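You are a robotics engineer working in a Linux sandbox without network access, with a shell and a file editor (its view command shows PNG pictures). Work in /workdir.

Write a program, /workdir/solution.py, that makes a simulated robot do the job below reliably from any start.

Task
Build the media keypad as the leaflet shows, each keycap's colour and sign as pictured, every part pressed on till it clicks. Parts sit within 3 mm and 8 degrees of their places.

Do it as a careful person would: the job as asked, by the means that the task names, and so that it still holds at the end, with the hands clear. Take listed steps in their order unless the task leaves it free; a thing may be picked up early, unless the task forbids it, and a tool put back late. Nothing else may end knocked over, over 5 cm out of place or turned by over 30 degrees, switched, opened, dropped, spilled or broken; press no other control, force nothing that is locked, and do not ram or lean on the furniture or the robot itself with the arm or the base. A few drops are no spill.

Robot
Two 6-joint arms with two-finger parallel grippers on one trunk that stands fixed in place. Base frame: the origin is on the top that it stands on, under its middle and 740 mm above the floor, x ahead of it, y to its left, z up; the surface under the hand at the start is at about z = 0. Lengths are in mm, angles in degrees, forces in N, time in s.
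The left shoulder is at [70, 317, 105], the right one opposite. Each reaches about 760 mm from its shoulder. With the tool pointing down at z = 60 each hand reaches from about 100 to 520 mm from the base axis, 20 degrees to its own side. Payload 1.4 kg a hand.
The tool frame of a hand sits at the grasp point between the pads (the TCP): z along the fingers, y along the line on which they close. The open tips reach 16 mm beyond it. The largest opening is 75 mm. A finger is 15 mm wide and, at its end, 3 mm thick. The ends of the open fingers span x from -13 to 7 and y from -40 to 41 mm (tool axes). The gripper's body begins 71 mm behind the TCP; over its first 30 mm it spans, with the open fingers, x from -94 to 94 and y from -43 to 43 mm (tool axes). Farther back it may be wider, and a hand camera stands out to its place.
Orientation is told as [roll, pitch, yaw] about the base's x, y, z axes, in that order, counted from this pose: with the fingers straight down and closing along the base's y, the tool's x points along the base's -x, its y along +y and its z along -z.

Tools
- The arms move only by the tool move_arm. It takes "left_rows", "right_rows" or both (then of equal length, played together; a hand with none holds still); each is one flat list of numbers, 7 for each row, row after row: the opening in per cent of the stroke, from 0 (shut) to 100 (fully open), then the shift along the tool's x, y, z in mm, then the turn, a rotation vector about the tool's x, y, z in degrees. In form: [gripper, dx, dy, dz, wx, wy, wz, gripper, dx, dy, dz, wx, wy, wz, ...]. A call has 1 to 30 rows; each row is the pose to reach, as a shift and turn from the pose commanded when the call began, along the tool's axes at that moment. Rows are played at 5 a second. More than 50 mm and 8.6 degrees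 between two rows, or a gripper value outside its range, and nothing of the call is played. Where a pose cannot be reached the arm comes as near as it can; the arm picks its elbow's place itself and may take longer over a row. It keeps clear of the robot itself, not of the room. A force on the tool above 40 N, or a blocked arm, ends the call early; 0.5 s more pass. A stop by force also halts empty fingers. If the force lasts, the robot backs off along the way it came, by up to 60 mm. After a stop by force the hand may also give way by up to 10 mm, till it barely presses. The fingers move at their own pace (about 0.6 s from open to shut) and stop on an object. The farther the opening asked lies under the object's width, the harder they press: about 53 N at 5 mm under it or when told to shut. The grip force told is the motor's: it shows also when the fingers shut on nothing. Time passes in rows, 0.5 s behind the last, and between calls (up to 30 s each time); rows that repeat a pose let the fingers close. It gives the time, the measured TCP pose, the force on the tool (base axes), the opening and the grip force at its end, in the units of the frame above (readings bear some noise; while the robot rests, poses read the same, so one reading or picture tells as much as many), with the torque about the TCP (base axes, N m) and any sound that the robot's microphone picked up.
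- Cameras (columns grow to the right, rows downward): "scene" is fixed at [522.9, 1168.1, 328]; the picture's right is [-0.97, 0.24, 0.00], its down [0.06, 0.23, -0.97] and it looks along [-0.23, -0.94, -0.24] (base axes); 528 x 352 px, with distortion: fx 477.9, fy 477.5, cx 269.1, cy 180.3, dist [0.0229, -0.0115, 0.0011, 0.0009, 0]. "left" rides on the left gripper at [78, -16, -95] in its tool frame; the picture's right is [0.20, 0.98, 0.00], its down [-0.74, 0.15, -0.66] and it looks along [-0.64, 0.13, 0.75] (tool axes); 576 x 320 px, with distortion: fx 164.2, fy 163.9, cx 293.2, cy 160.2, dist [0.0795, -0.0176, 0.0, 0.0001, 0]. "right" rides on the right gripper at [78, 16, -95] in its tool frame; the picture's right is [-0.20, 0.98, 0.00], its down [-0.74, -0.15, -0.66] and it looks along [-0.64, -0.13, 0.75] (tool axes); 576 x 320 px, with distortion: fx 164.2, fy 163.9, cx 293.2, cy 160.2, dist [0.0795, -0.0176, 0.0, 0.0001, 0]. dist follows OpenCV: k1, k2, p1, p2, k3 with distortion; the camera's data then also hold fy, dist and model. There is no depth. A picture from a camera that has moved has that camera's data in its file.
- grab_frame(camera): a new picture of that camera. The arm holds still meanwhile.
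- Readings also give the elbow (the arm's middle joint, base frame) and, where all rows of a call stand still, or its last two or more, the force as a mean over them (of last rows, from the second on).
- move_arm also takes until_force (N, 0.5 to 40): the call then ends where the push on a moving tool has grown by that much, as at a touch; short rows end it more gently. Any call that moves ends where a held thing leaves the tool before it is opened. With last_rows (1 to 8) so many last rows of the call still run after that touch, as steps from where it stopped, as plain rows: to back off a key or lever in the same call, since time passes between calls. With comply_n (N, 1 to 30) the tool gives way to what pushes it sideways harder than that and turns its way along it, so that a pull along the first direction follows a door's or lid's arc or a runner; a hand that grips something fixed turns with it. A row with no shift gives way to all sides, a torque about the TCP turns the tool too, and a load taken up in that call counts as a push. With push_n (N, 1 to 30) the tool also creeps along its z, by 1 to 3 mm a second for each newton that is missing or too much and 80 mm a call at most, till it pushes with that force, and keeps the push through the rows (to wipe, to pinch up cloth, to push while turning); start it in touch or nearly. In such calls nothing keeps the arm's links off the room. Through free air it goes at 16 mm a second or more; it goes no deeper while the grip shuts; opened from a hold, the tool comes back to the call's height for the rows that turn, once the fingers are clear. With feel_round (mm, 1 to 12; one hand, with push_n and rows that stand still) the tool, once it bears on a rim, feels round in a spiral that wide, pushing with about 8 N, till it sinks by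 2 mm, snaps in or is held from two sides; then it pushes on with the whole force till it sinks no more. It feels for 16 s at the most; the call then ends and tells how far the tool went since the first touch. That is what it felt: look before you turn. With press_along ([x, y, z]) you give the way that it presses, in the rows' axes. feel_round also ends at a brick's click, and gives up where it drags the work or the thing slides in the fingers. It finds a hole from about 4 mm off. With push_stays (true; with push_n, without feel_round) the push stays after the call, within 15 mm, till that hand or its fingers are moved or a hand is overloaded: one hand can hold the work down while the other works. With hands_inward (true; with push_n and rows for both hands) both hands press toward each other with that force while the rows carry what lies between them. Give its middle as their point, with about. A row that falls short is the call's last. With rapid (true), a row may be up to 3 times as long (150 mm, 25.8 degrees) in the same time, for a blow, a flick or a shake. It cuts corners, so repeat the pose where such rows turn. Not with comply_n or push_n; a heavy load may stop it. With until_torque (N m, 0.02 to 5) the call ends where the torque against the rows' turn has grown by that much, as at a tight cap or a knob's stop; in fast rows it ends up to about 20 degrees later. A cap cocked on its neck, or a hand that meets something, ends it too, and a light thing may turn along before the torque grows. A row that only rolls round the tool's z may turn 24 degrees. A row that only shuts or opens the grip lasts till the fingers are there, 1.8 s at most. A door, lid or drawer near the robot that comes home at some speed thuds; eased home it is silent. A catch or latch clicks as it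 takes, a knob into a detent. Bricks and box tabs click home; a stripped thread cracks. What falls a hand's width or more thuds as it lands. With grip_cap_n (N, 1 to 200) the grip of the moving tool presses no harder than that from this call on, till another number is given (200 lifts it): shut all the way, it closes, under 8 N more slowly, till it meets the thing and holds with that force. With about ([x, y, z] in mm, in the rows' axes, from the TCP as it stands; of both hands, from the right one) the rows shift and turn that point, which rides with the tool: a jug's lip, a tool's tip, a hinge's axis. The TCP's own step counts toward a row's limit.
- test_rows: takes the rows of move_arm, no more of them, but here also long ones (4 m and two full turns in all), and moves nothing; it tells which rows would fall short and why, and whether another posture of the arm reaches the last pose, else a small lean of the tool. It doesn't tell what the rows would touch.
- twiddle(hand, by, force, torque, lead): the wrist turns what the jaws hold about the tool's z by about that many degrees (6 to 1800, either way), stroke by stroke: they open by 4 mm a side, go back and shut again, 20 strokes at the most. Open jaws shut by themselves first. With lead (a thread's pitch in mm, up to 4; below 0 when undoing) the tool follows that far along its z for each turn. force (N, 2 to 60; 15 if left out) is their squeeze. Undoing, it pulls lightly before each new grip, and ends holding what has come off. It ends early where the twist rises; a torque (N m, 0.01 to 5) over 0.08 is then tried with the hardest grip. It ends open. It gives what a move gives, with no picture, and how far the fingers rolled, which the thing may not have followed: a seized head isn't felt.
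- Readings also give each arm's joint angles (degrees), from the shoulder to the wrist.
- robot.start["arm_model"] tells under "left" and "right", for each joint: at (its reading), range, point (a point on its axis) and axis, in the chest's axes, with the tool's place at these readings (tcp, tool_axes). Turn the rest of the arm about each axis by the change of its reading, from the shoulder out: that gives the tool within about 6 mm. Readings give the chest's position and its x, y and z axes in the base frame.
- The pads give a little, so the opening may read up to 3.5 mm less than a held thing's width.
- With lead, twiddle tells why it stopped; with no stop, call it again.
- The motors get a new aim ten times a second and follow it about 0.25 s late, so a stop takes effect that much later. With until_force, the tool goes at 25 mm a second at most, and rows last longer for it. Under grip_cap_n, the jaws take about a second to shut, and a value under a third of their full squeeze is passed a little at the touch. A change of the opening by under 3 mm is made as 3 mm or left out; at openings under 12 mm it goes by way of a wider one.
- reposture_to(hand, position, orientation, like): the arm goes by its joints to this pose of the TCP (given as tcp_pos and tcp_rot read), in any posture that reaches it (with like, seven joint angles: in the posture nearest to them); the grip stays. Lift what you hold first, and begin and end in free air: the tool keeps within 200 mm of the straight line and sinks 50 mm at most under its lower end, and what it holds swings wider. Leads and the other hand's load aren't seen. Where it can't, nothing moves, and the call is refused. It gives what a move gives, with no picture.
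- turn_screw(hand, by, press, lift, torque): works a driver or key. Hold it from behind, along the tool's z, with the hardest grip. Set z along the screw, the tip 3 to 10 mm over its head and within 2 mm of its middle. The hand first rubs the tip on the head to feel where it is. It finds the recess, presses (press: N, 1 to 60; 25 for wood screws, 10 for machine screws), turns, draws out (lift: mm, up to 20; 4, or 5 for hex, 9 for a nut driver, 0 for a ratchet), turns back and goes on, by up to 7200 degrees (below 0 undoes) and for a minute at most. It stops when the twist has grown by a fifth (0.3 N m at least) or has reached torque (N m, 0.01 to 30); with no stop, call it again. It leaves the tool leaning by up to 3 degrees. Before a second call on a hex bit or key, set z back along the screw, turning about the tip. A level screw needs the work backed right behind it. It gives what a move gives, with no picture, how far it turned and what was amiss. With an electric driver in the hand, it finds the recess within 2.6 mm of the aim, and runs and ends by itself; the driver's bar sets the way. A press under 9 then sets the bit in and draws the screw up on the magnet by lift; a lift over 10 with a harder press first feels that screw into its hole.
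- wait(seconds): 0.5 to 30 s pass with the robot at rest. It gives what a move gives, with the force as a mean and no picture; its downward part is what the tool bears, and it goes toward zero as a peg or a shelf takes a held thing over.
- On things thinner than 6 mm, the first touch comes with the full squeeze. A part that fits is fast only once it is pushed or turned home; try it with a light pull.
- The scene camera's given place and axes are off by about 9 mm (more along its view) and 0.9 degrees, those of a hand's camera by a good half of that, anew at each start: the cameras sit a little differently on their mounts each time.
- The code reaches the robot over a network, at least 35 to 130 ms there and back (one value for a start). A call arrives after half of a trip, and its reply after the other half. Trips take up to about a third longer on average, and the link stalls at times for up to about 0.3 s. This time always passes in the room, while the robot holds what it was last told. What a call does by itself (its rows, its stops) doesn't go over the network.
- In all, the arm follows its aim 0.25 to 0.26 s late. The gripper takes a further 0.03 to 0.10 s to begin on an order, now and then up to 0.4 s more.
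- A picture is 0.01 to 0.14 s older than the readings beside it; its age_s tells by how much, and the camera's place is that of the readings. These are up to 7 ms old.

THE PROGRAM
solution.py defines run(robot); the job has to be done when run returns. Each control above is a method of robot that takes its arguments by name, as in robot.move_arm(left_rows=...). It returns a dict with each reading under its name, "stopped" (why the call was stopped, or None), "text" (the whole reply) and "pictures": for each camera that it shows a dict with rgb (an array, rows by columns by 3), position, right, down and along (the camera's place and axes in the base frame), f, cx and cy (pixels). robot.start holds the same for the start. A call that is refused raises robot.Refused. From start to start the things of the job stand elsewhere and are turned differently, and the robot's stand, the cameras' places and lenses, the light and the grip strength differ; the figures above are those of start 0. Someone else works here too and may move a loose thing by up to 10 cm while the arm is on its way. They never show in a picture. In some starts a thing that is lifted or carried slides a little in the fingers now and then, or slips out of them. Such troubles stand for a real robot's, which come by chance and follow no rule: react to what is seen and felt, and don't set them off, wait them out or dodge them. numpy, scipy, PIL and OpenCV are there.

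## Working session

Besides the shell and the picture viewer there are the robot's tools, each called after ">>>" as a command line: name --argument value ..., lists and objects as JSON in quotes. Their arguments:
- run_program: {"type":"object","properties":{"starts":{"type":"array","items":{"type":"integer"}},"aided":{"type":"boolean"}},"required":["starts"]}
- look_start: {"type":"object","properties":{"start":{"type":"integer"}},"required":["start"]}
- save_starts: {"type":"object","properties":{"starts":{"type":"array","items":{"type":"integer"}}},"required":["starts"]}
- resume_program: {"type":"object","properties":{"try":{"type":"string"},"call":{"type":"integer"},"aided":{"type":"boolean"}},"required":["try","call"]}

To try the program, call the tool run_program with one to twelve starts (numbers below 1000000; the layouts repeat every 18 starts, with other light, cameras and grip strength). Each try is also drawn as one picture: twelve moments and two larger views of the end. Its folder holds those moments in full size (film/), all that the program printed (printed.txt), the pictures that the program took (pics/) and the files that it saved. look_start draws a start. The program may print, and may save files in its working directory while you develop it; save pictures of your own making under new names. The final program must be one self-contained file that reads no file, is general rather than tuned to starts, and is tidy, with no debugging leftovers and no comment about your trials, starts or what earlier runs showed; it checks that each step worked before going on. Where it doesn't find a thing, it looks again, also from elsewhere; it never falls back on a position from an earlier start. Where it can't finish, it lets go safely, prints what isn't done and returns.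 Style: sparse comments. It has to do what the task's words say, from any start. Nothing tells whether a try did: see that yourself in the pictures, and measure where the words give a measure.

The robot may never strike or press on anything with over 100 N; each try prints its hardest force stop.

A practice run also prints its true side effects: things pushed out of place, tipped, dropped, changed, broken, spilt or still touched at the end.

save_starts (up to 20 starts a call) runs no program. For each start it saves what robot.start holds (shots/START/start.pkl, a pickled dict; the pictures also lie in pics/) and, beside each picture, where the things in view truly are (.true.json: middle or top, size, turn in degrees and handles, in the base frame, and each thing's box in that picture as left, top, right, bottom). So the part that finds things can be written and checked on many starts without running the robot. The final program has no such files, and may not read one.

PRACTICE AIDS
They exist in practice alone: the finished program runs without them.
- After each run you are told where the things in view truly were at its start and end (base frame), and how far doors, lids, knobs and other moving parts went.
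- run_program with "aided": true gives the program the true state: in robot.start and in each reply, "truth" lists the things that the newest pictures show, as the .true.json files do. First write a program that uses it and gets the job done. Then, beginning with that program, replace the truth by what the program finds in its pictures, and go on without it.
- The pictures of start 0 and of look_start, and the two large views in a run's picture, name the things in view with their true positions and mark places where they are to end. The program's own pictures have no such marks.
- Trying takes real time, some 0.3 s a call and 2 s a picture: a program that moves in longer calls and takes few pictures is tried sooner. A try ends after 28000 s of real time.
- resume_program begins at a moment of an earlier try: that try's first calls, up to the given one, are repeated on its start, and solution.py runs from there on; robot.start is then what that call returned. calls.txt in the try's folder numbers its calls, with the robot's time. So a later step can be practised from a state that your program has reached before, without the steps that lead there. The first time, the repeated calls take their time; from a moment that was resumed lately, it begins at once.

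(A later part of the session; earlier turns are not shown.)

```bash
cd /workdir; wc -l src/*.py; ls runs | tail -8
```

```text
  104 src/a_geom.py
  135 src/b_models.py
  221 src/c_fit.py
   66 src/d_arm.py
  107 src/d_view.py
  208 src/e_hand.py
  146 src/f_kinds.py
   34 src/f_things.py
  162 src/g_room.py
  176 src/h_survey.py
  165 src/i_plan.py
  304 src/j_job.py
    4 src/z_run.py
 1832 total
019_start12
019_start3
020_start12
020_start3
020_start8
021_start0
021_start3
021_start8
```

```bash
cd /workdir; cut -c1-150 runs/021_start8/out.txt | sed -n '1,$p' | grep -v "track\|hold step" | head -220
```

```text
[2] found case [384 269 151]
[2] learn case mis 6 surprise 1.3
[4] learn case mis 10 surprise 1.8
[6] learn case mis 6 surprise 1.8
[8] learn case mis 7 surprise 1.6
[10] found holder [502 475 46]
[10] learn holder mis 6 surprise 3.1
[12] learn holder mis 5 surprise 2.9
[14] learn holder mis 6 surprise 3.0
[16] found tray [178 142 43]
[16] survey {'case': '[397 276 149]', 'holder': '[504 474 -133]', 'tray': '[178 142 43]', 'leaflet': '[421 -3 -139]'} [('pur', '[142 147]', 0.9), ('kn
[16] == switch 1 t 37 cpu 21
[19]   examine [479.3 543.8 8.5] y22 t2 m0.75 fl(0, False) lean0 moved 1.9 key sw[470 537 8] y-70 t0;
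[19]   grasp c10.0 p14 sk1 o22 cov25 drop 4.5 r481
[22]   feel 1.9 F5
[34]      settled part [-0.3 -0.1 8.5] t1 F-0
[35]      sink part [0.1 0.0 6.8] t0 F7
[39]      settled part [-0.5 -0.5 9.1] t1 F0
[40]      sink part [0.6 0.0 1.8] t2 F5
[41]      eased part [0.8 0.1 2.1] t2 F1
[50]      unsettled tip [-1.3 -0.4 4.6] F0
[51]      sink tip [-0.6 -0.3 1.4] F4
[51]   feel 0.3 F4
[52]    !! None snap F [1.9 -0.8 13.7] w 0.0
[52]      push 20 tip [-0.8 -0.5 -0.7] F14
[54]      eased tip [-0.4 -0.6 0.5] F2
[55] == switch 2 t 106 cpu 26
[58]   examine [529.3 405.6 7.8] y-18 t0 m0.70 fl(0, False) lean0 moved 3.3 key sw[522 399 8] y-20 t0;
[58]   grasp c1.1 p14 sk0 o25 cov22 drop 3.7 r481
[62]   feel -0.9 F4
[79]      settled part [-0.5 -0.3 7.7] t0 F0
[80]      sink part [0.0 -0.1 3.1] t1 F5
[81]      push 20 part [-0.6 0.5 2.2] t1 F14
[82]      push 30 part [-0.4 0.9 -0.3] t1 F25
[84]      eased part [-0.7 0.9 3.3] t2 F1
[88]      settled part [-0.9 -0.1 9.5] t0 F-1
[89]      sink part [-1.3 0.2 8.3] t1 F7
[95]      settled part [-0.1 -0.7 9.1] t1 F-0
[96]      sink part [0.3 -0.4 2.8] t1 F5
[97]      push 20 part [-0.2 -0.3 2.2] t1 F14
[98]      push 30 part [0.2 0.4 -1.2] t2 F25
[100]      eased part [0.0 0.3 3.1] t2 F0
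[100]      eased part [0.0 0.3 3.1] t2 F0
[105]      settled tip [-1.1 -0.5 4.6] F-1
[106]      sink tip [-0.8 -0.6 1.7] F5
[106]   feel 0.7 F5
[107]    !! None snap F [1.4 -0.9 14.3] w 0.0
[107]      push 20 tip [-1.0 -0.8 -0.5] F14
[109]      eased tip [0.1 -0.3 0.7] F1
[110] == blue keycap t 178 cpu 33
[114]   examine [178.2 177.6 8.6] y-136 t1 m0.76 fl(4.0, False) lean0 moved 2.4 blue k[168 172 9] y-138 t0;
[114]   grasp c0.4 p0 sk0 o27 cov24 drop 0.6 r169
[119]   feel 1.7 F12
[133]      settled part [-0.9 -0.4 11.3] t0 F0
[134]      sink part [0.6 0.1 2.3] t2 F5
[135]    !! None snap F [1.6 -0.8 14.0] w 17.0
[135]      push 20 part [0.2 0.1 0.5] t1 F14
[137]      eased part [1.1 0.4 1.5] t2 F1
[137]      eased part [1.1 0.4 1.5] t2 F1
[139] == green keycap t 216 cpu 37
[142]   examine [244.3 173.8 8.6] y-136 t3 m0.58 fl(4.0, False) lean0 moved 3.4 green [236 168 9] y-138 t0;
[142]   grasp c0.4 p0 sk0 o27 cov25 drop 0.7 r223
[145]   feel 0.6 F9
[159]      settled part [-1.4 -0.7 10.9] t1 F0
[160]      sink part [0.7 -0.3 2.5] t2 F5
[161]    !! None snap F [1.7 -1.6 14.6] w 17.0
[161]      push 20 part [0.4 -0.3 0.6] t1 F15
[163]      eased part [1.5 0.2 1.7] t2 F1
[163]      eased part [1.5 0.2 1.7] t2 F1
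[165] == display t 251 cpu 41
[169]   examine [494.4 365.0 5.9] y73 t24 m0.77 fl(0, False) lean0 moved 2.8 displa[487 359 6] y72 t25;
[169]   grasp c6.5 p7 sk0 o43 cov80 drop 4.6 r441
[174]   feel -0.0 F4
[180]   put down at [332 427] tilt hand 21 part 9
[183]   feel 1.5 F9
[189]   examine [329.9 425.5 6.0] y115 t24 m0.73 fl(0, False) lean0 moved 3.5 displa[322 419 6] y114 t25;
[189]   grasp c2.1 p-14 sk0 o43 cov102 drop 4.3 r301
[191]   feel 2.5 F6
[204]      settled part [-0.7 -0.7 9.2] t0 F0
[205]      sink part [-0.3 -0.6 8.0] t1 F9
[212]      settled part [-1.0 -0.7 9.1] t1 F-0
[213]      sink part [0.6 -0.4 5.7] t2 F6
[214]    !! None snap F [-1.7 -0.2 14.5] w 33.0
[214]      push 20 part [0.7 -1.4 -0.1] t1 F14
[215]      eased part [1.0 -1.1 0.7] t1 F3
[215]      eased part [1.0 -1.1 0.7] t1 F3
[217] == knob t 321 cpu 52
[221]   examine None copper[111 89 12] y-138 t0;
[224]   examine [121.7 93.3 11.7] y-5 t0 m0.93 fl(4.0, False) lean0 moved 0.7 copper[111 89 12] y-138 t0;
[227]   examine [121.2 94.5 11.7] y-2 t1 m0.65 fl(4.0, False) lean0 moved 1.3 copper[111 89 12] y-138 t0;
[227]   grasp c0.3 p0 sk0 o31 cov135 drop 3.4 r215
[230]   feel 1.4 F10
[248]      settled part [-0.5 -0.2 12.4] t0 F-0
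[249]      sink part [1.1 0.6 1.6] t2 F2
[254]      settled part [-0.1 -0.3 13.2] t1 F-0
[255]      sink part [0.7 0.2 1.4] t2 F0
[260]      settled part [0.4 0.4 11.6] t0 F0
[261]      sink part [1.2 0.3 1.0] t1 F3
[266]      settled part [-1.1 -0.7 12.4] t0 F-0
[267]      sink part [0.2 0.1 2.6] t1 F0
[272]      settled part [-0.5 -1.3 12.0] t0 F1
[273]      sink part [1.3 0.0 1.5] t2 F2
[280]      settled part [-1.0 0.4 12.1] t1 F-1
[281]      sink part [0.4 0.1 1.1] t1 F2
[292]      unsettled part [1.1 0.8 11.5] t1 F-0
[293]      sink part [0.9 0.5 1.1] t2 F3
[298]      settled part [-1.8 -1.6 11.2] t1 F-0
[299]      sink part [0.5 0.0 2.6] t1 F0
[300]   put down at [342 403] tilt hand 0 part 2
[301] LIMIT
```

```bash
cd /workdir; cat src/a_geom.py src/b_models.py src/c_fit.py
```

```text
import copy
import itertools
import math

import cv2
import numpy as np
from scipy.spatial.transform import Rotation

X, Y, Z = np.eye(3)


def turn(vector):
    """Rotation matrix of a rotation vector in degrees."""
    return cv2.Rodrigues(np.radians(np.asarray(vector, float)))[0]


def turn_vector(R):
    sine = np.array([R[2, 1] - R[1, 2], R[0, 2] - R[2, 0], R[1, 0] - R[0, 1]]) / 2
    cosine = (R[0, 0] + R[1, 1] + R[2, 2] - 1) / 2
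    if cosine < -0.99:
        return Rotation.from_matrix(R[:3, :3]).as_rotvec(degrees=True)
    return unit(sine) * math.degrees(math.atan2(norm(sine), cosine))


def cross(a, b):
    return a[..., [1, 2, 0]] * b[..., [2, 0, 1]] - a[..., [2, 0, 1]] * b[..., [1, 2, 0]]


def frame(R=None, p=(0, 0, 0)):
    T = np.eye(4)
    if R is not None:
        T[:3, :3] = R
    T[:3, 3] = p
    return T


def shift(x, y, z):
    return frame(None, (x, y, z))


def spin(x, y, z):
    return frame(turn((x, y, z)))


DOWN = spin(0, 180, 0)


def inverse(T):
    return frame(T[:3, :3].T, -T[:3, :3].T @ T[:3, 3])


def place(T, points):
    return np.asarray(points, float) @ T[:3, :3].T + T[:3, 3]


def raised(pose, height):
    return shift(0, 0, height) @ pose


def nudge(T, step):
    """T moved by step[:3] and turned about its own origin by step[3:], both in the outer frame."""
    return frame(turn(step[3:]) @ T[:3, :3], T[:3, 3] + step[:3])


def offset(A, B):
    """The step that takes B to A."""
    return np.concatenate([A[:3, 3] - B[:3, 3], turn_vector(A[:3, :3] @ B[:3, :3].T)])


def norm(v):
    return math.hypot(*v)


def unit(v):
    return np.asarray(v, float) / max(norm(v), 1e-9)


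def angle(a, b):
    return math.degrees(math.acos(min(max(unit(a) @ unit(b), -1), 1)))


def heading(v):
    return math.degrees(math.atan2(v[1], v[0]))


def wrap(a, period=360):
    return (a + period / 2) % period - period / 2


def swing(a, b):
    """Rotation vector of the shortest turn from direction a to direction b."""
    return unit(cross(a, b)) * angle(a, b)


def level(T, z):
    """The pose laid flat at a height."""
    return shift(*T[:2, 3], z) @ spin(0, 0, heading(T[:3, 0]))


def squared(R):
    u, _, vt = np.linalg.svd(R)
    return u @ vt


PSF, NOISE = 0.6, 20.0
PAINT = {
    "cream": (205, 190, 155), "black": (40, 36, 31), "stem": (165, 35, 28), "glass": (35, 34, 48),
    "stripe": (215, 115, 45), "plug": (150, 135, 105), "copper": (185, 92, 22), "blue": (62, 94, 150),
    "green": (52, 118, 58), "purple": (112, 70, 128), "yellow": (205, 160, 34), "red": (165, 44, 36),
    "white": (205, 186, 160), "ink": (45, 40, 35), "chalk": (225, 205, 180),
}


class Piece:
    """A convex solid lofted through rings of points, or one flat ring."""

    def __init__(self, rings, paint, top=None):
        rings = np.asarray(rings, float)
        count, n = rings.shape[:2]
        self.points = rings.reshape(-1, 3)
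        faces = [list(range((count - 1) * n, count * n))]
        faces += [[k * n + i, k * n + (i + 1) % n, k * n + n + (i + 1) % n, k * n + n + i]
                  for k in range(count - 1) for i in range(n)]
        if count > 1:
            faces.append(list(range(n - 1, -1, -1)))
        self.edges = np.array([(a, b) for face in faces for a, b in zip(face, face[1:] + face[:1])])
        self.owner = np.repeat(np.arange(len(faces)), [len(face) for face in faces])
        self.paints = [top or paint] + [paint] * (len(faces) - 1)
        self.settle()

    def settle(self):
        self.normals = np.zeros((len(self.paints), 3))
        np.add.at(self.normals, self.owner, cross(*self.points[self.edges.T]))
        self.normals /= np.linalg.norm(self.normals, axis=1, keepdims=True)
        first = self.edges[np.searchsorted(self.owner, np.arange(len(self.paints))), 0]
        self.levels = (self.normals * self.points[first]).sum(1)
        self.low, self.high = self.points.min(0), self.points.max(0)
        self.regions = [(name, tuple(np.round(normal * 2))) if name in PAINT else (name, None)
                        for name, normal in zip(self.paints, self.normals)]

    def moved(self, T):
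        other = object.__new__(Piece)
        other.points, other.edges, other.owner, other.paints = place(T, self.points), self.edges, self.owner, self.paints
        other.settle()
        return other

    def distance(self, eye):
        gap = np.maximum(np.maximum(self.low - eye, eye - self.high), 0)
        return round(gap[2], 3), gap[0] ** 2 + gap[1] ** 2


class Model:
    def __init__(self, pieces):
        self.pieces = pieces
        self.corners = np.vstack([p.points for p in pieces if p.paints[0] != "mask"])
        self.radius = float(np.linalg.norm(self.corners, axis=1).max())


def oblong(z, w, d=None, at=(0, 0)):
    d = w if d is None else d
    return [(at[0] + a * w / 2, at[1] + b * d / 2, z) for a, b in ((1, 1), (-1, 1), (-1, -1), (1, -1))]


def circle(z, width, at=(0, 0), n=12):
    turns = np.arange(n) * 2 * math.pi / n
    return [(at[0] + width / 2 * math.cos(a), at[1] + width / 2 * math.sin(a), z) for a in turns]


CASE_HEIGHT, HOLDER_HEIGHT, TRAY_FLOOR = 16.8, 12.0, 4.0
HOLES = [(-23 + 19 * i, y) for y in (19.05, -19.05) for i in (-1, 0, 1)]
SLOT, SLOT_BODY, SHAFT = (38.0, 25.0), (38.0, 20.0), (38.0, -19.5)
SOCKETS = [(-25.5 + 48 * i, y) for y in (24, -24) for i in (-1, 0, 1)]
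SIGNS = {"blue": (180, "skip"), "green": (0, "plain"), "purple": (0, "skip"),
         "yellow": (-90, "plain"), "red": (90, "eject"), "white": (90, "plain")}


def switch_model():
    return Model([Piece([oblong(-6.2, 10.5), oblong(-4.4, 13.5), oblong(0, 13.5)], "black"),
                  Piece([oblong(0, 15.6), oblong(2.8, 15.6), oblong(6.4, 12.5)], "cream"),
                  Piece([oblong(6.4, 6.4), oblong(6.67, 6.4)], "stem"),
                  Piece([oblong(6.67, 4.1, 1.24), oblong(10, 4.1, 1.24)], "stem"),
                  Piece([oblong(6.67, 1.24, 4.1), oblong(10, 1.24, 4.1)], "stem")])


def cap_model(colour):
    direction, sign = SIGNS[colour]
    width, length, at, bar = {"plain": (7.7, 6.0, 0, None), "skip": (7.05, 4.4, -0.37, (1.65, 3.0)),
                              "eject": (7.5, 4.7, 1.87, (1.84, -2.34))}[sign]
    rings = [[(at + length / 2, 0, 0), (at - length / 2, width / 2, 0), (at - length / 2, -width / 2, 0)]]
    rings += [oblong(0, bar[0], width, (bar[1], 0))] if bar else []
    ink = "ink" if colour in ("white", "yellow") else "chalk"
    marks = [Piece([place(shift(0, 0, 9.92) @ spin(0, 0, direction), ring)], ink) for ring in rings]
    return Model([Piece([oblong(0, 18), oblong(4.4, 18), oblong(9.9, 15.05)], colour)] + marks)


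def display_model():
    return Model([Piece([oblong(0, 34, 20), oblong(9.8, 34, 20), oblong(10.4, 32.8, 18.8)], "black"),
                  Piece([oblong(10.42, 28.5, 11.7, (0, 2.5))], "glass"),
                  Piece([oblong(10.4, 28, 2.1, (0, -7)), oblong(10.8, 28, 2.1, (0, -7))], "stripe"),
                  Piece([oblong(z, 10.8 - less, 2.4 - less, (0, 4.9)) for z, less in ((-6.6, 0.8), (-5.1, 0), (0, 0))],
                        "plug")])


def knob_model():
    return Model([Piece([circle(0, 22, n=16), circle(13.3, 22, n=16), circle(14.8, 19.6, n=16)], "copper")])


def case_model(extra=()):
    """The plate's openings only: its glossy rim shows no steady edge."""
    pieces = [Piece([oblong(-1, 140, 100)], "mask"), Piece([oblong(-0.5, 116, 66, (0, 3))], "plate"),
              Piece([oblong(0.01, 11.2, 2.8, SLOT)], "black"),
              Piece([circle(0, 13, SHAFT), circle(14, 9, SHAFT)], "mask")]
    return Model(pieces + [Piece([oblong(0.01, 13.5, at=at)], "hole") for at in HOLES] + list(extra))


def holder_model():
    pieces = [Piece([oblong(-14, 212, 108), oblong(-6, 204, 100)], "mask"),
              Piece([oblong(-6, 204, 100), oblong(0, 204, 100)], "side", top="top"),
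              Piece([oblong(0.01, 11.2, 2.8, (72, 5.1))], "black")]
    return Model(pieces + [Piece([oblong(0.01, 14, at=at)], "hole") for at in SOCKETS])


FINGER = np.array([(-52, -64, 8, 3.3, 24.9, 3.8), (-25, -41.2, 8.45, 1.36, 12.8, 2.26),
                   (-5, -22, 6.9, 0.26, 6.9, 0.34), (16, -4.2, 7.9, 0, 2.77, 0)])


def finger_pieces(width, paint="finger", more=0.0):
    """Both fingers in the hand's frame, as wedges from the root to the tip."""
    sections = FINGER.copy()
    sections[-1, 0] += more
    pieces = []
    for side in (1, -1):
        rings = [[(x, side * (width / 2 + y), z) for x, y in (
            (front + more, outer + more), (back - more, rear + 1 + more), (back - more, rear - more),
            (front + more, inner - more))][::side] for z, back, front, inner, outer, rear in sections]
        pieces += [Piece(pair, paint) for pair in zip(rings, rings[1:])]
    return pieces + [Piece([oblong(-90, 20, 130 + width, (10, 0)), oblong(-50, 20, 130 + width, (10, 0))], "mask")]


def blur(image, sigma):
    return cv2.GaussianBlur(image, (0, 0), sigma, borderType=cv2.BORDER_REPLICATE)


def ramp(value, low, high):
    return np.clip((value - low) / (high - low), 0, 1)


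def local_colour(rgb, weight, sigma):
    """The colours of the weighted pixels, spread smoothly over the whole patch."""
    both = np.dstack([rgb * weight[..., None], weight])
    h, w = weight.shape
    wide = blur(cv2.resize(both, (w // 3 + 1, h // 3 + 1), interpolation=cv2.INTER_AREA), sigma)
    mix = blur(both, sigma) + 0.02 * cv2.resize(wide, (w, h)) + 1e-4 * both.mean((0, 1))
    return mix[..., :3] / (mix[..., 3:] + 1e-12)


class Lens:
    def __init__(self, picture):
        self.f, self.centre = picture["f"], np.array([picture["cx"], picture["cy"]])
        self.focal = np.array([picture["f"], picture.get("fy", picture["f"])])
        self.dist = np.asarray(picture.get("dist", np.zeros(5)), float)
        self.shape = picture["rgb"].shape[:2]
        pixels = np.dstack(np.meshgrid(np.arange(self.shape[1]), np.arange(self.shape[0])))
        goal = (pixels - self.centre) / self.focal
        xy = goal.copy()
        for _ in range(25):
            xy += goal - self.distort(xy)
        self.rays = np.dstack([xy, np.ones(self.shape)]).astype(np.float32)
        self.reach = 1.1 * float(np.linalg.norm(xy, axis=2).max())

    def distort(self, xy):
        k1, k2, p1, p2, k3 = self.dist
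        x, y = xy[..., 0], xy[..., 1]
        r = x * x + y * y
        gain = 1 + r * (k1 + r * (k2 + r * k3))
        return np.stack([x * gain + 2 * p1 * x * y + p2 * (r + 2 * x * x),
                         y * gain + 2 * p2 * x * y + p1 * (r + 2 * y * y)], -1)

    def project(self, points):
        xy = points[..., :2] / np.maximum(points[..., 2:], 1.0)
        beyond = np.maximum(np.linalg.norm(xy, axis=-1, keepdims=True) / self.reach, 1)
        return self.distort(xy / beyond) * beyond * self.focal + self.centre


class Patch:
    """The part of a picture in which a model is compared with what is seen."""

    def __init__(self, view, model, around, scale, ground):
        self.view, self.model, self.scale = view, model, scale
        uv, margin = view.pixels(around), 5 + 4 * scale
        size = np.array(view.lens.shape[::-1])
        self.origin = np.clip(np.floor(uv.min(0)) - margin, 0, size - 8 * scale).astype(int)
        end = np.clip(np.ceil(uv.max(0)) + margin, self.origin + 8 * scale, size).astype(int)
        self.size = (end - self.origin) // scale
        self.rgb, self.rays = self.cut(view.rgb), self.cut(view.lens.rays)
        self.valid = self.cut(view.valid) > 0.99
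        self.bare, self.suited = np.minimum(sum(self.cut(view.looks[look]) for look in ground), 1), {}
        self.ground = self.valid & (self.bare > 0.8)
        if self.ground.mean() < 0.15:
            self.ground = self.valid
        self.sigma = math.hypot(PSF / scale, 0.5) if scale > 1 else PSF
        if scale > 1:
            self.rgb = blur(self.rgb, 0.5)

    def cut(self, image):
        (x, y), (w, h), k = self.origin, self.size, self.scale
        part = np.ascontiguousarray(image[y:y + h * k, x:x + w * k], np.float32)
        return cv2.resize(part, (int(w), int(h)), interpolation=cv2.INTER_AREA) if k > 1 else part

    def draw(self, pose):
        """Each region's share of each pixel, and the inverse depth."""
        model, lens = self.model, self.view.lens
        T = inverse(self.view.pose) @ pose
        eye = inverse(T)[:3, 3]
        clear = np.ones(self.size[::-1], np.float32)
        depth = np.zeros_like(clear)
        shares = {}
        for piece in sorted(model.pieces, key=lambda p: p.distance(eye)):
            gaps = piece.normals @ eye - piece.levels
            front = np.flatnonzero(gaps > 0.05)
            points = place(T, piece.points)
            uv = (lens.project(points) - self.origin + 0.5) / self.scale - 0.5
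            x0, y0 = np.maximum(np.floor(uv.min(0)).astype(int) - 2, 0)
            x1, y1 = np.minimum(np.ceil(uv.max(0)).astype(int) + 3, self.size)
            if x1 <= x0 or y1 <= y0 or not len(front) or points[:, 2].max() < 5:
                continue
            box = np.s_[y0:y1, x0:x1]
            rays = self.rays[box].reshape(-1, 3).T
            edges = np.flatnonzero(gaps[piece.owner] > 0.05)
            planes = cross(points[piece.edges[edges, 1]], points[piece.edges[edges, 0]])
            planes *= lens.f / self.scale / (np.linalg.norm(planes[:, :2], axis=1, keepdims=True) + 1e-9)
            outside = np.clip(0.5 - planes.astype(np.float32) @ rays, 0, 1)
            cover = np.maximum(1 - (piece.owner[edges] == front[:, None]).astype(np.float32) @ outside, 0)
            total = cover.sum(0)
            cover *= clear[box].ravel() / np.maximum(total, 1)
            slopes = (-(piece.normals[front] @ T[:3, :3].T) / gaps[front, None]).astype(np.float32)
            near, far = 1 / np.maximum([points[:, 2].min(), points[:, 2].max()], 20)
            depth[box] += (np.clip(slopes @ rays, far, near) * cover).sum(0).reshape(y1 - y0, -1)
            clear[box] *= 1 - np.minimum(total, 1).reshape(y1 - y0, -1)
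            for face, part in zip(front, cover):
                region = piece.regions[face]
                if region not in shares:
                    shares[region] = np.zeros_like(clear)
                shares[region][box] += part.reshape(y1 - y0, -1)
        return shares, clear, depth

    def compare(self, pose):
        """The misfit of each pixel, its weight, the synthetic picture and the inverse depth."""
        shares, clear, depth = self.draw(pose)
        clear = blur(clear, self.sigma)
        shares = {region: blur(share, self.sigma) for region, share in shares.items()}
        weight = self.valid.astype(np.float32)
        for region in [r for r in shares if r[0] == "mask"]:
            weight *= shares.pop(region) < 0.03
        drawn = clear[..., None] * local_colour(self.rgb, weight * self.ground * (clear > 0.93), 2.0)
        for region in [r for r in shares if r[1] is None]:
            share = shares.pop(region)
            drawn += share[..., None] * local_colour(self.rgb, weight * (share > 0.9), 1.5)
        strain, self.colours = 0.0, {}
        inside = (clear < 0.99) & (weight > 0)
        if shares and inside.any():
            names = list(shares)
            stack = np.stack([shares[name] for name in names], -1)
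            colours, strain = paint(names, stack[inside], (self.rgb - drawn)[inside], self.view.light, self.scale)
            drawn += stack @ colours
            self.colours = dict(zip(names, colours))
        self.inside, self.strain = inside, strain
        return self.rgb - drawn, weight, drawn, blur(depth, 1.5) / (blur(1 - clear, 1.3) + 1e-6), clear

    def suits(self, name):
        """For each pixel: 1 where it has a material's colour, less where another, -1 where it is ground."""
        if name not in self.suited:
            colour = np.array(PAINT[name], np.float32)
            shade = np.clip(self.rgb @ colour / (colour @ colour), 0.45, 1.5)[..., None]
            apart = np.linalg.norm(self.rgb - shade * colour, axis=2) / (np.linalg.norm(self.rgb, axis=2) + 50)
            alike = ramp(-apart, -0.3, -0.1)
            doubtful = alike * {"stripe": 1, "white": 0.7}.get(name, 0)
            self.suited[name] = ((1 - self.bare) * (1.1 * alike - 0.1) + self.bare * (doubtful - 1)) * self.valid
        return self.suited[name]

    def slide(self, pose, reach):
        """The best match of the model's colours within some pixels, and the shift that gives it."""
        shares = {}
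        for (name, _), share in self.draw(pose)[0].items():
            shares[name] = shares.get(name, 0) + share
        scores = np.zeros((2 * reach + 1,) * 2)
        for name, share in shares.items():
            x, y, w, h = cv2.boundingRect(np.uint8(share > 0.01))
            if w:
                suits = cv2.copyMakeBorder(self.suits(name), *[reach] * 4, cv2.BORDER_CONSTANT)
                scores += cv2.matchTemplate(suits[y:y + h + 2 * reach, x:x + w + 2 * reach], share[y:y + h, x:x + w], cv2.TM_CCORR)
        return scores.max(), (np.array(np.unravel_index(scores.argmax(), scores.shape)[::-1]) - reach) * self.scale

    def merit(self, pose):
        """How well the model's colours suit, less what stands out around it."""
        covered = 1 - self.draw(pose)[1]
        rim = (blur(covered, 3.0) > 0.03) & (blur(covered, 1.0) < 0.03) & self.valid
        return self.slide(pose, 0)[0] / ((covered * (0.3 + 0.7 * self.valid)).sum() + 5) - (1 - self.bare)[rim].sum() / (rim.sum() + 1)

    def equations(self, pose, soft):
        misfit, weight, drawn, depth, clear = self.compare(pose)
        error = (misfit ** 2).sum(2) / soft ** 2
        self.cost = float((weight * np.log1p(np.minimum(error, 8))).sum() + self.strain / soft ** 2)
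        self.area = float(self.inside.sum())
        self.misfit = math.sqrt(float(np.minimum(error, 8)[self.inside].sum()) / max(self.area, 1)) * soft
        gu, gv = (cv2.Sobel(drawn, cv2.CV_32F, a, 1 - a, ksize=1, scale=0.5) for a in (1, 0))
        use = (clear < 0.98) & (weight > 0) & ((gu ** 2 + gv ** 2).sum(2) > 4)
        rays, near = self.rays[use], np.clip(depth[use], 1e-3, 0.05)[:, None]
        R, p = self.view.pose[:3, :3], self.view.pose[:3, 3]
        arm = (rays / near) @ R.T + p - pose[:3, 3]
        rates = []
        for axis in (0, 1):
            pull = (R[:, axis] - rays[:, axis:axis + 1] * R[:, 2]) * near * self.view.lens.f / self.scale
            rates.append(np.hstack([pull, np.radians(cross(arm, pull))]))
        J = -(gu[use][..., None] * rates[0][:, None] + gv[use][..., None] * rates[1][:, None])
        w = (1 / (1 + error[use]) / NOISE ** 2)[:, None, None]
        J, weighted = J.reshape(-1, 6), (J * w).reshape(-1, 6)
        return weighted.T @ J, weighted.T @ misfit[use].ravel()


def paint(regions, shares, seen, light, scale):
    """Face colours that explain the pixels best while staying near their materials' colours."""
    n = len(regions)
    base = np.array([PAINT[name] for name, _ in regions], float) * light
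    same = np.array([[a[0] == b[0] for b in regions] for a in regions], float)
    shade = np.einsum("ia,jb->iajb", base, base) * (0.35 ** 2 * same + 0.25 ** 2 * np.eye(n))[:, None, :, None]
    tint = 0.1 * np.linalg.norm(base, axis=1) / 2 + 6
    spread = shade.reshape(3 * n, 3 * n) + np.kron(np.outer(tint, tint) * (same + 0.3 * np.eye(n)), np.eye(3))
    stiffness = np.linalg.inv(spread) * (2 * NOISE / scale) ** 2
    gram = (shares.T @ shares).astype(float)
    change = np.linalg.solve(np.kron(gram, np.eye(3)) + stiffness, (shares.T @ seen - gram @ base).ravel())
    return (base + change.reshape(n, 3)).astype(np.float32), float(change @ stiffness @ change)


class Fit:
    """The pose of a model that matches one or more views best, near a guess."""

    def __init__(self, model, views, guess, slack, plan=((2, 4), (1, 8)), prior=None, around=None, ground=()):
        self.pose = guess
        prior = guess if prior is None else prior
        slack = np.repeat(slack, 3) if len(slack) == 2 else np.asarray(slack)
        stiffness = np.diag(1.0 / slack ** 2) if slack.ndim == 1 else slack
        for scale, rounds in plan:
            points = place(self.pose, model.corners) if around is None else around
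            patches = [Patch(view, model, points, scale, ground) for view in views]
            for left in range(rounds, -1, -1):
                parts = [patch.equations(self.pose, 50 if scale > 1 else 30) for patch in patches]
                self.information = sum(part[0] for part in parts)
                pull = sum(part[1] for part in parts) + stiffness @ offset(prior, self.pose)
                step = np.linalg.solve(self.information + stiffness + 0.03 * np.eye(6), pull)
                if not left or max(norm(step[:3]), norm(step[3:]) * model.radius / 57) < 0.03 * scale ** 2:
                    break
                self.pose = nudge(self.pose, step * min(1.3, 4 * scale / norm(step[:3]), 12 / norm(step[3:])))
        self.patches = patches
        self.cost = sum(patch.cost for patch in patches)
        self.area = sum(patch.area for patch in patches)
        self.misfit = max(patch.misfit for patch in patches)
        self.doubt = np.sqrt(np.diag(np.linalg.inv(self.information + 1e-4 * np.eye(6))))
```

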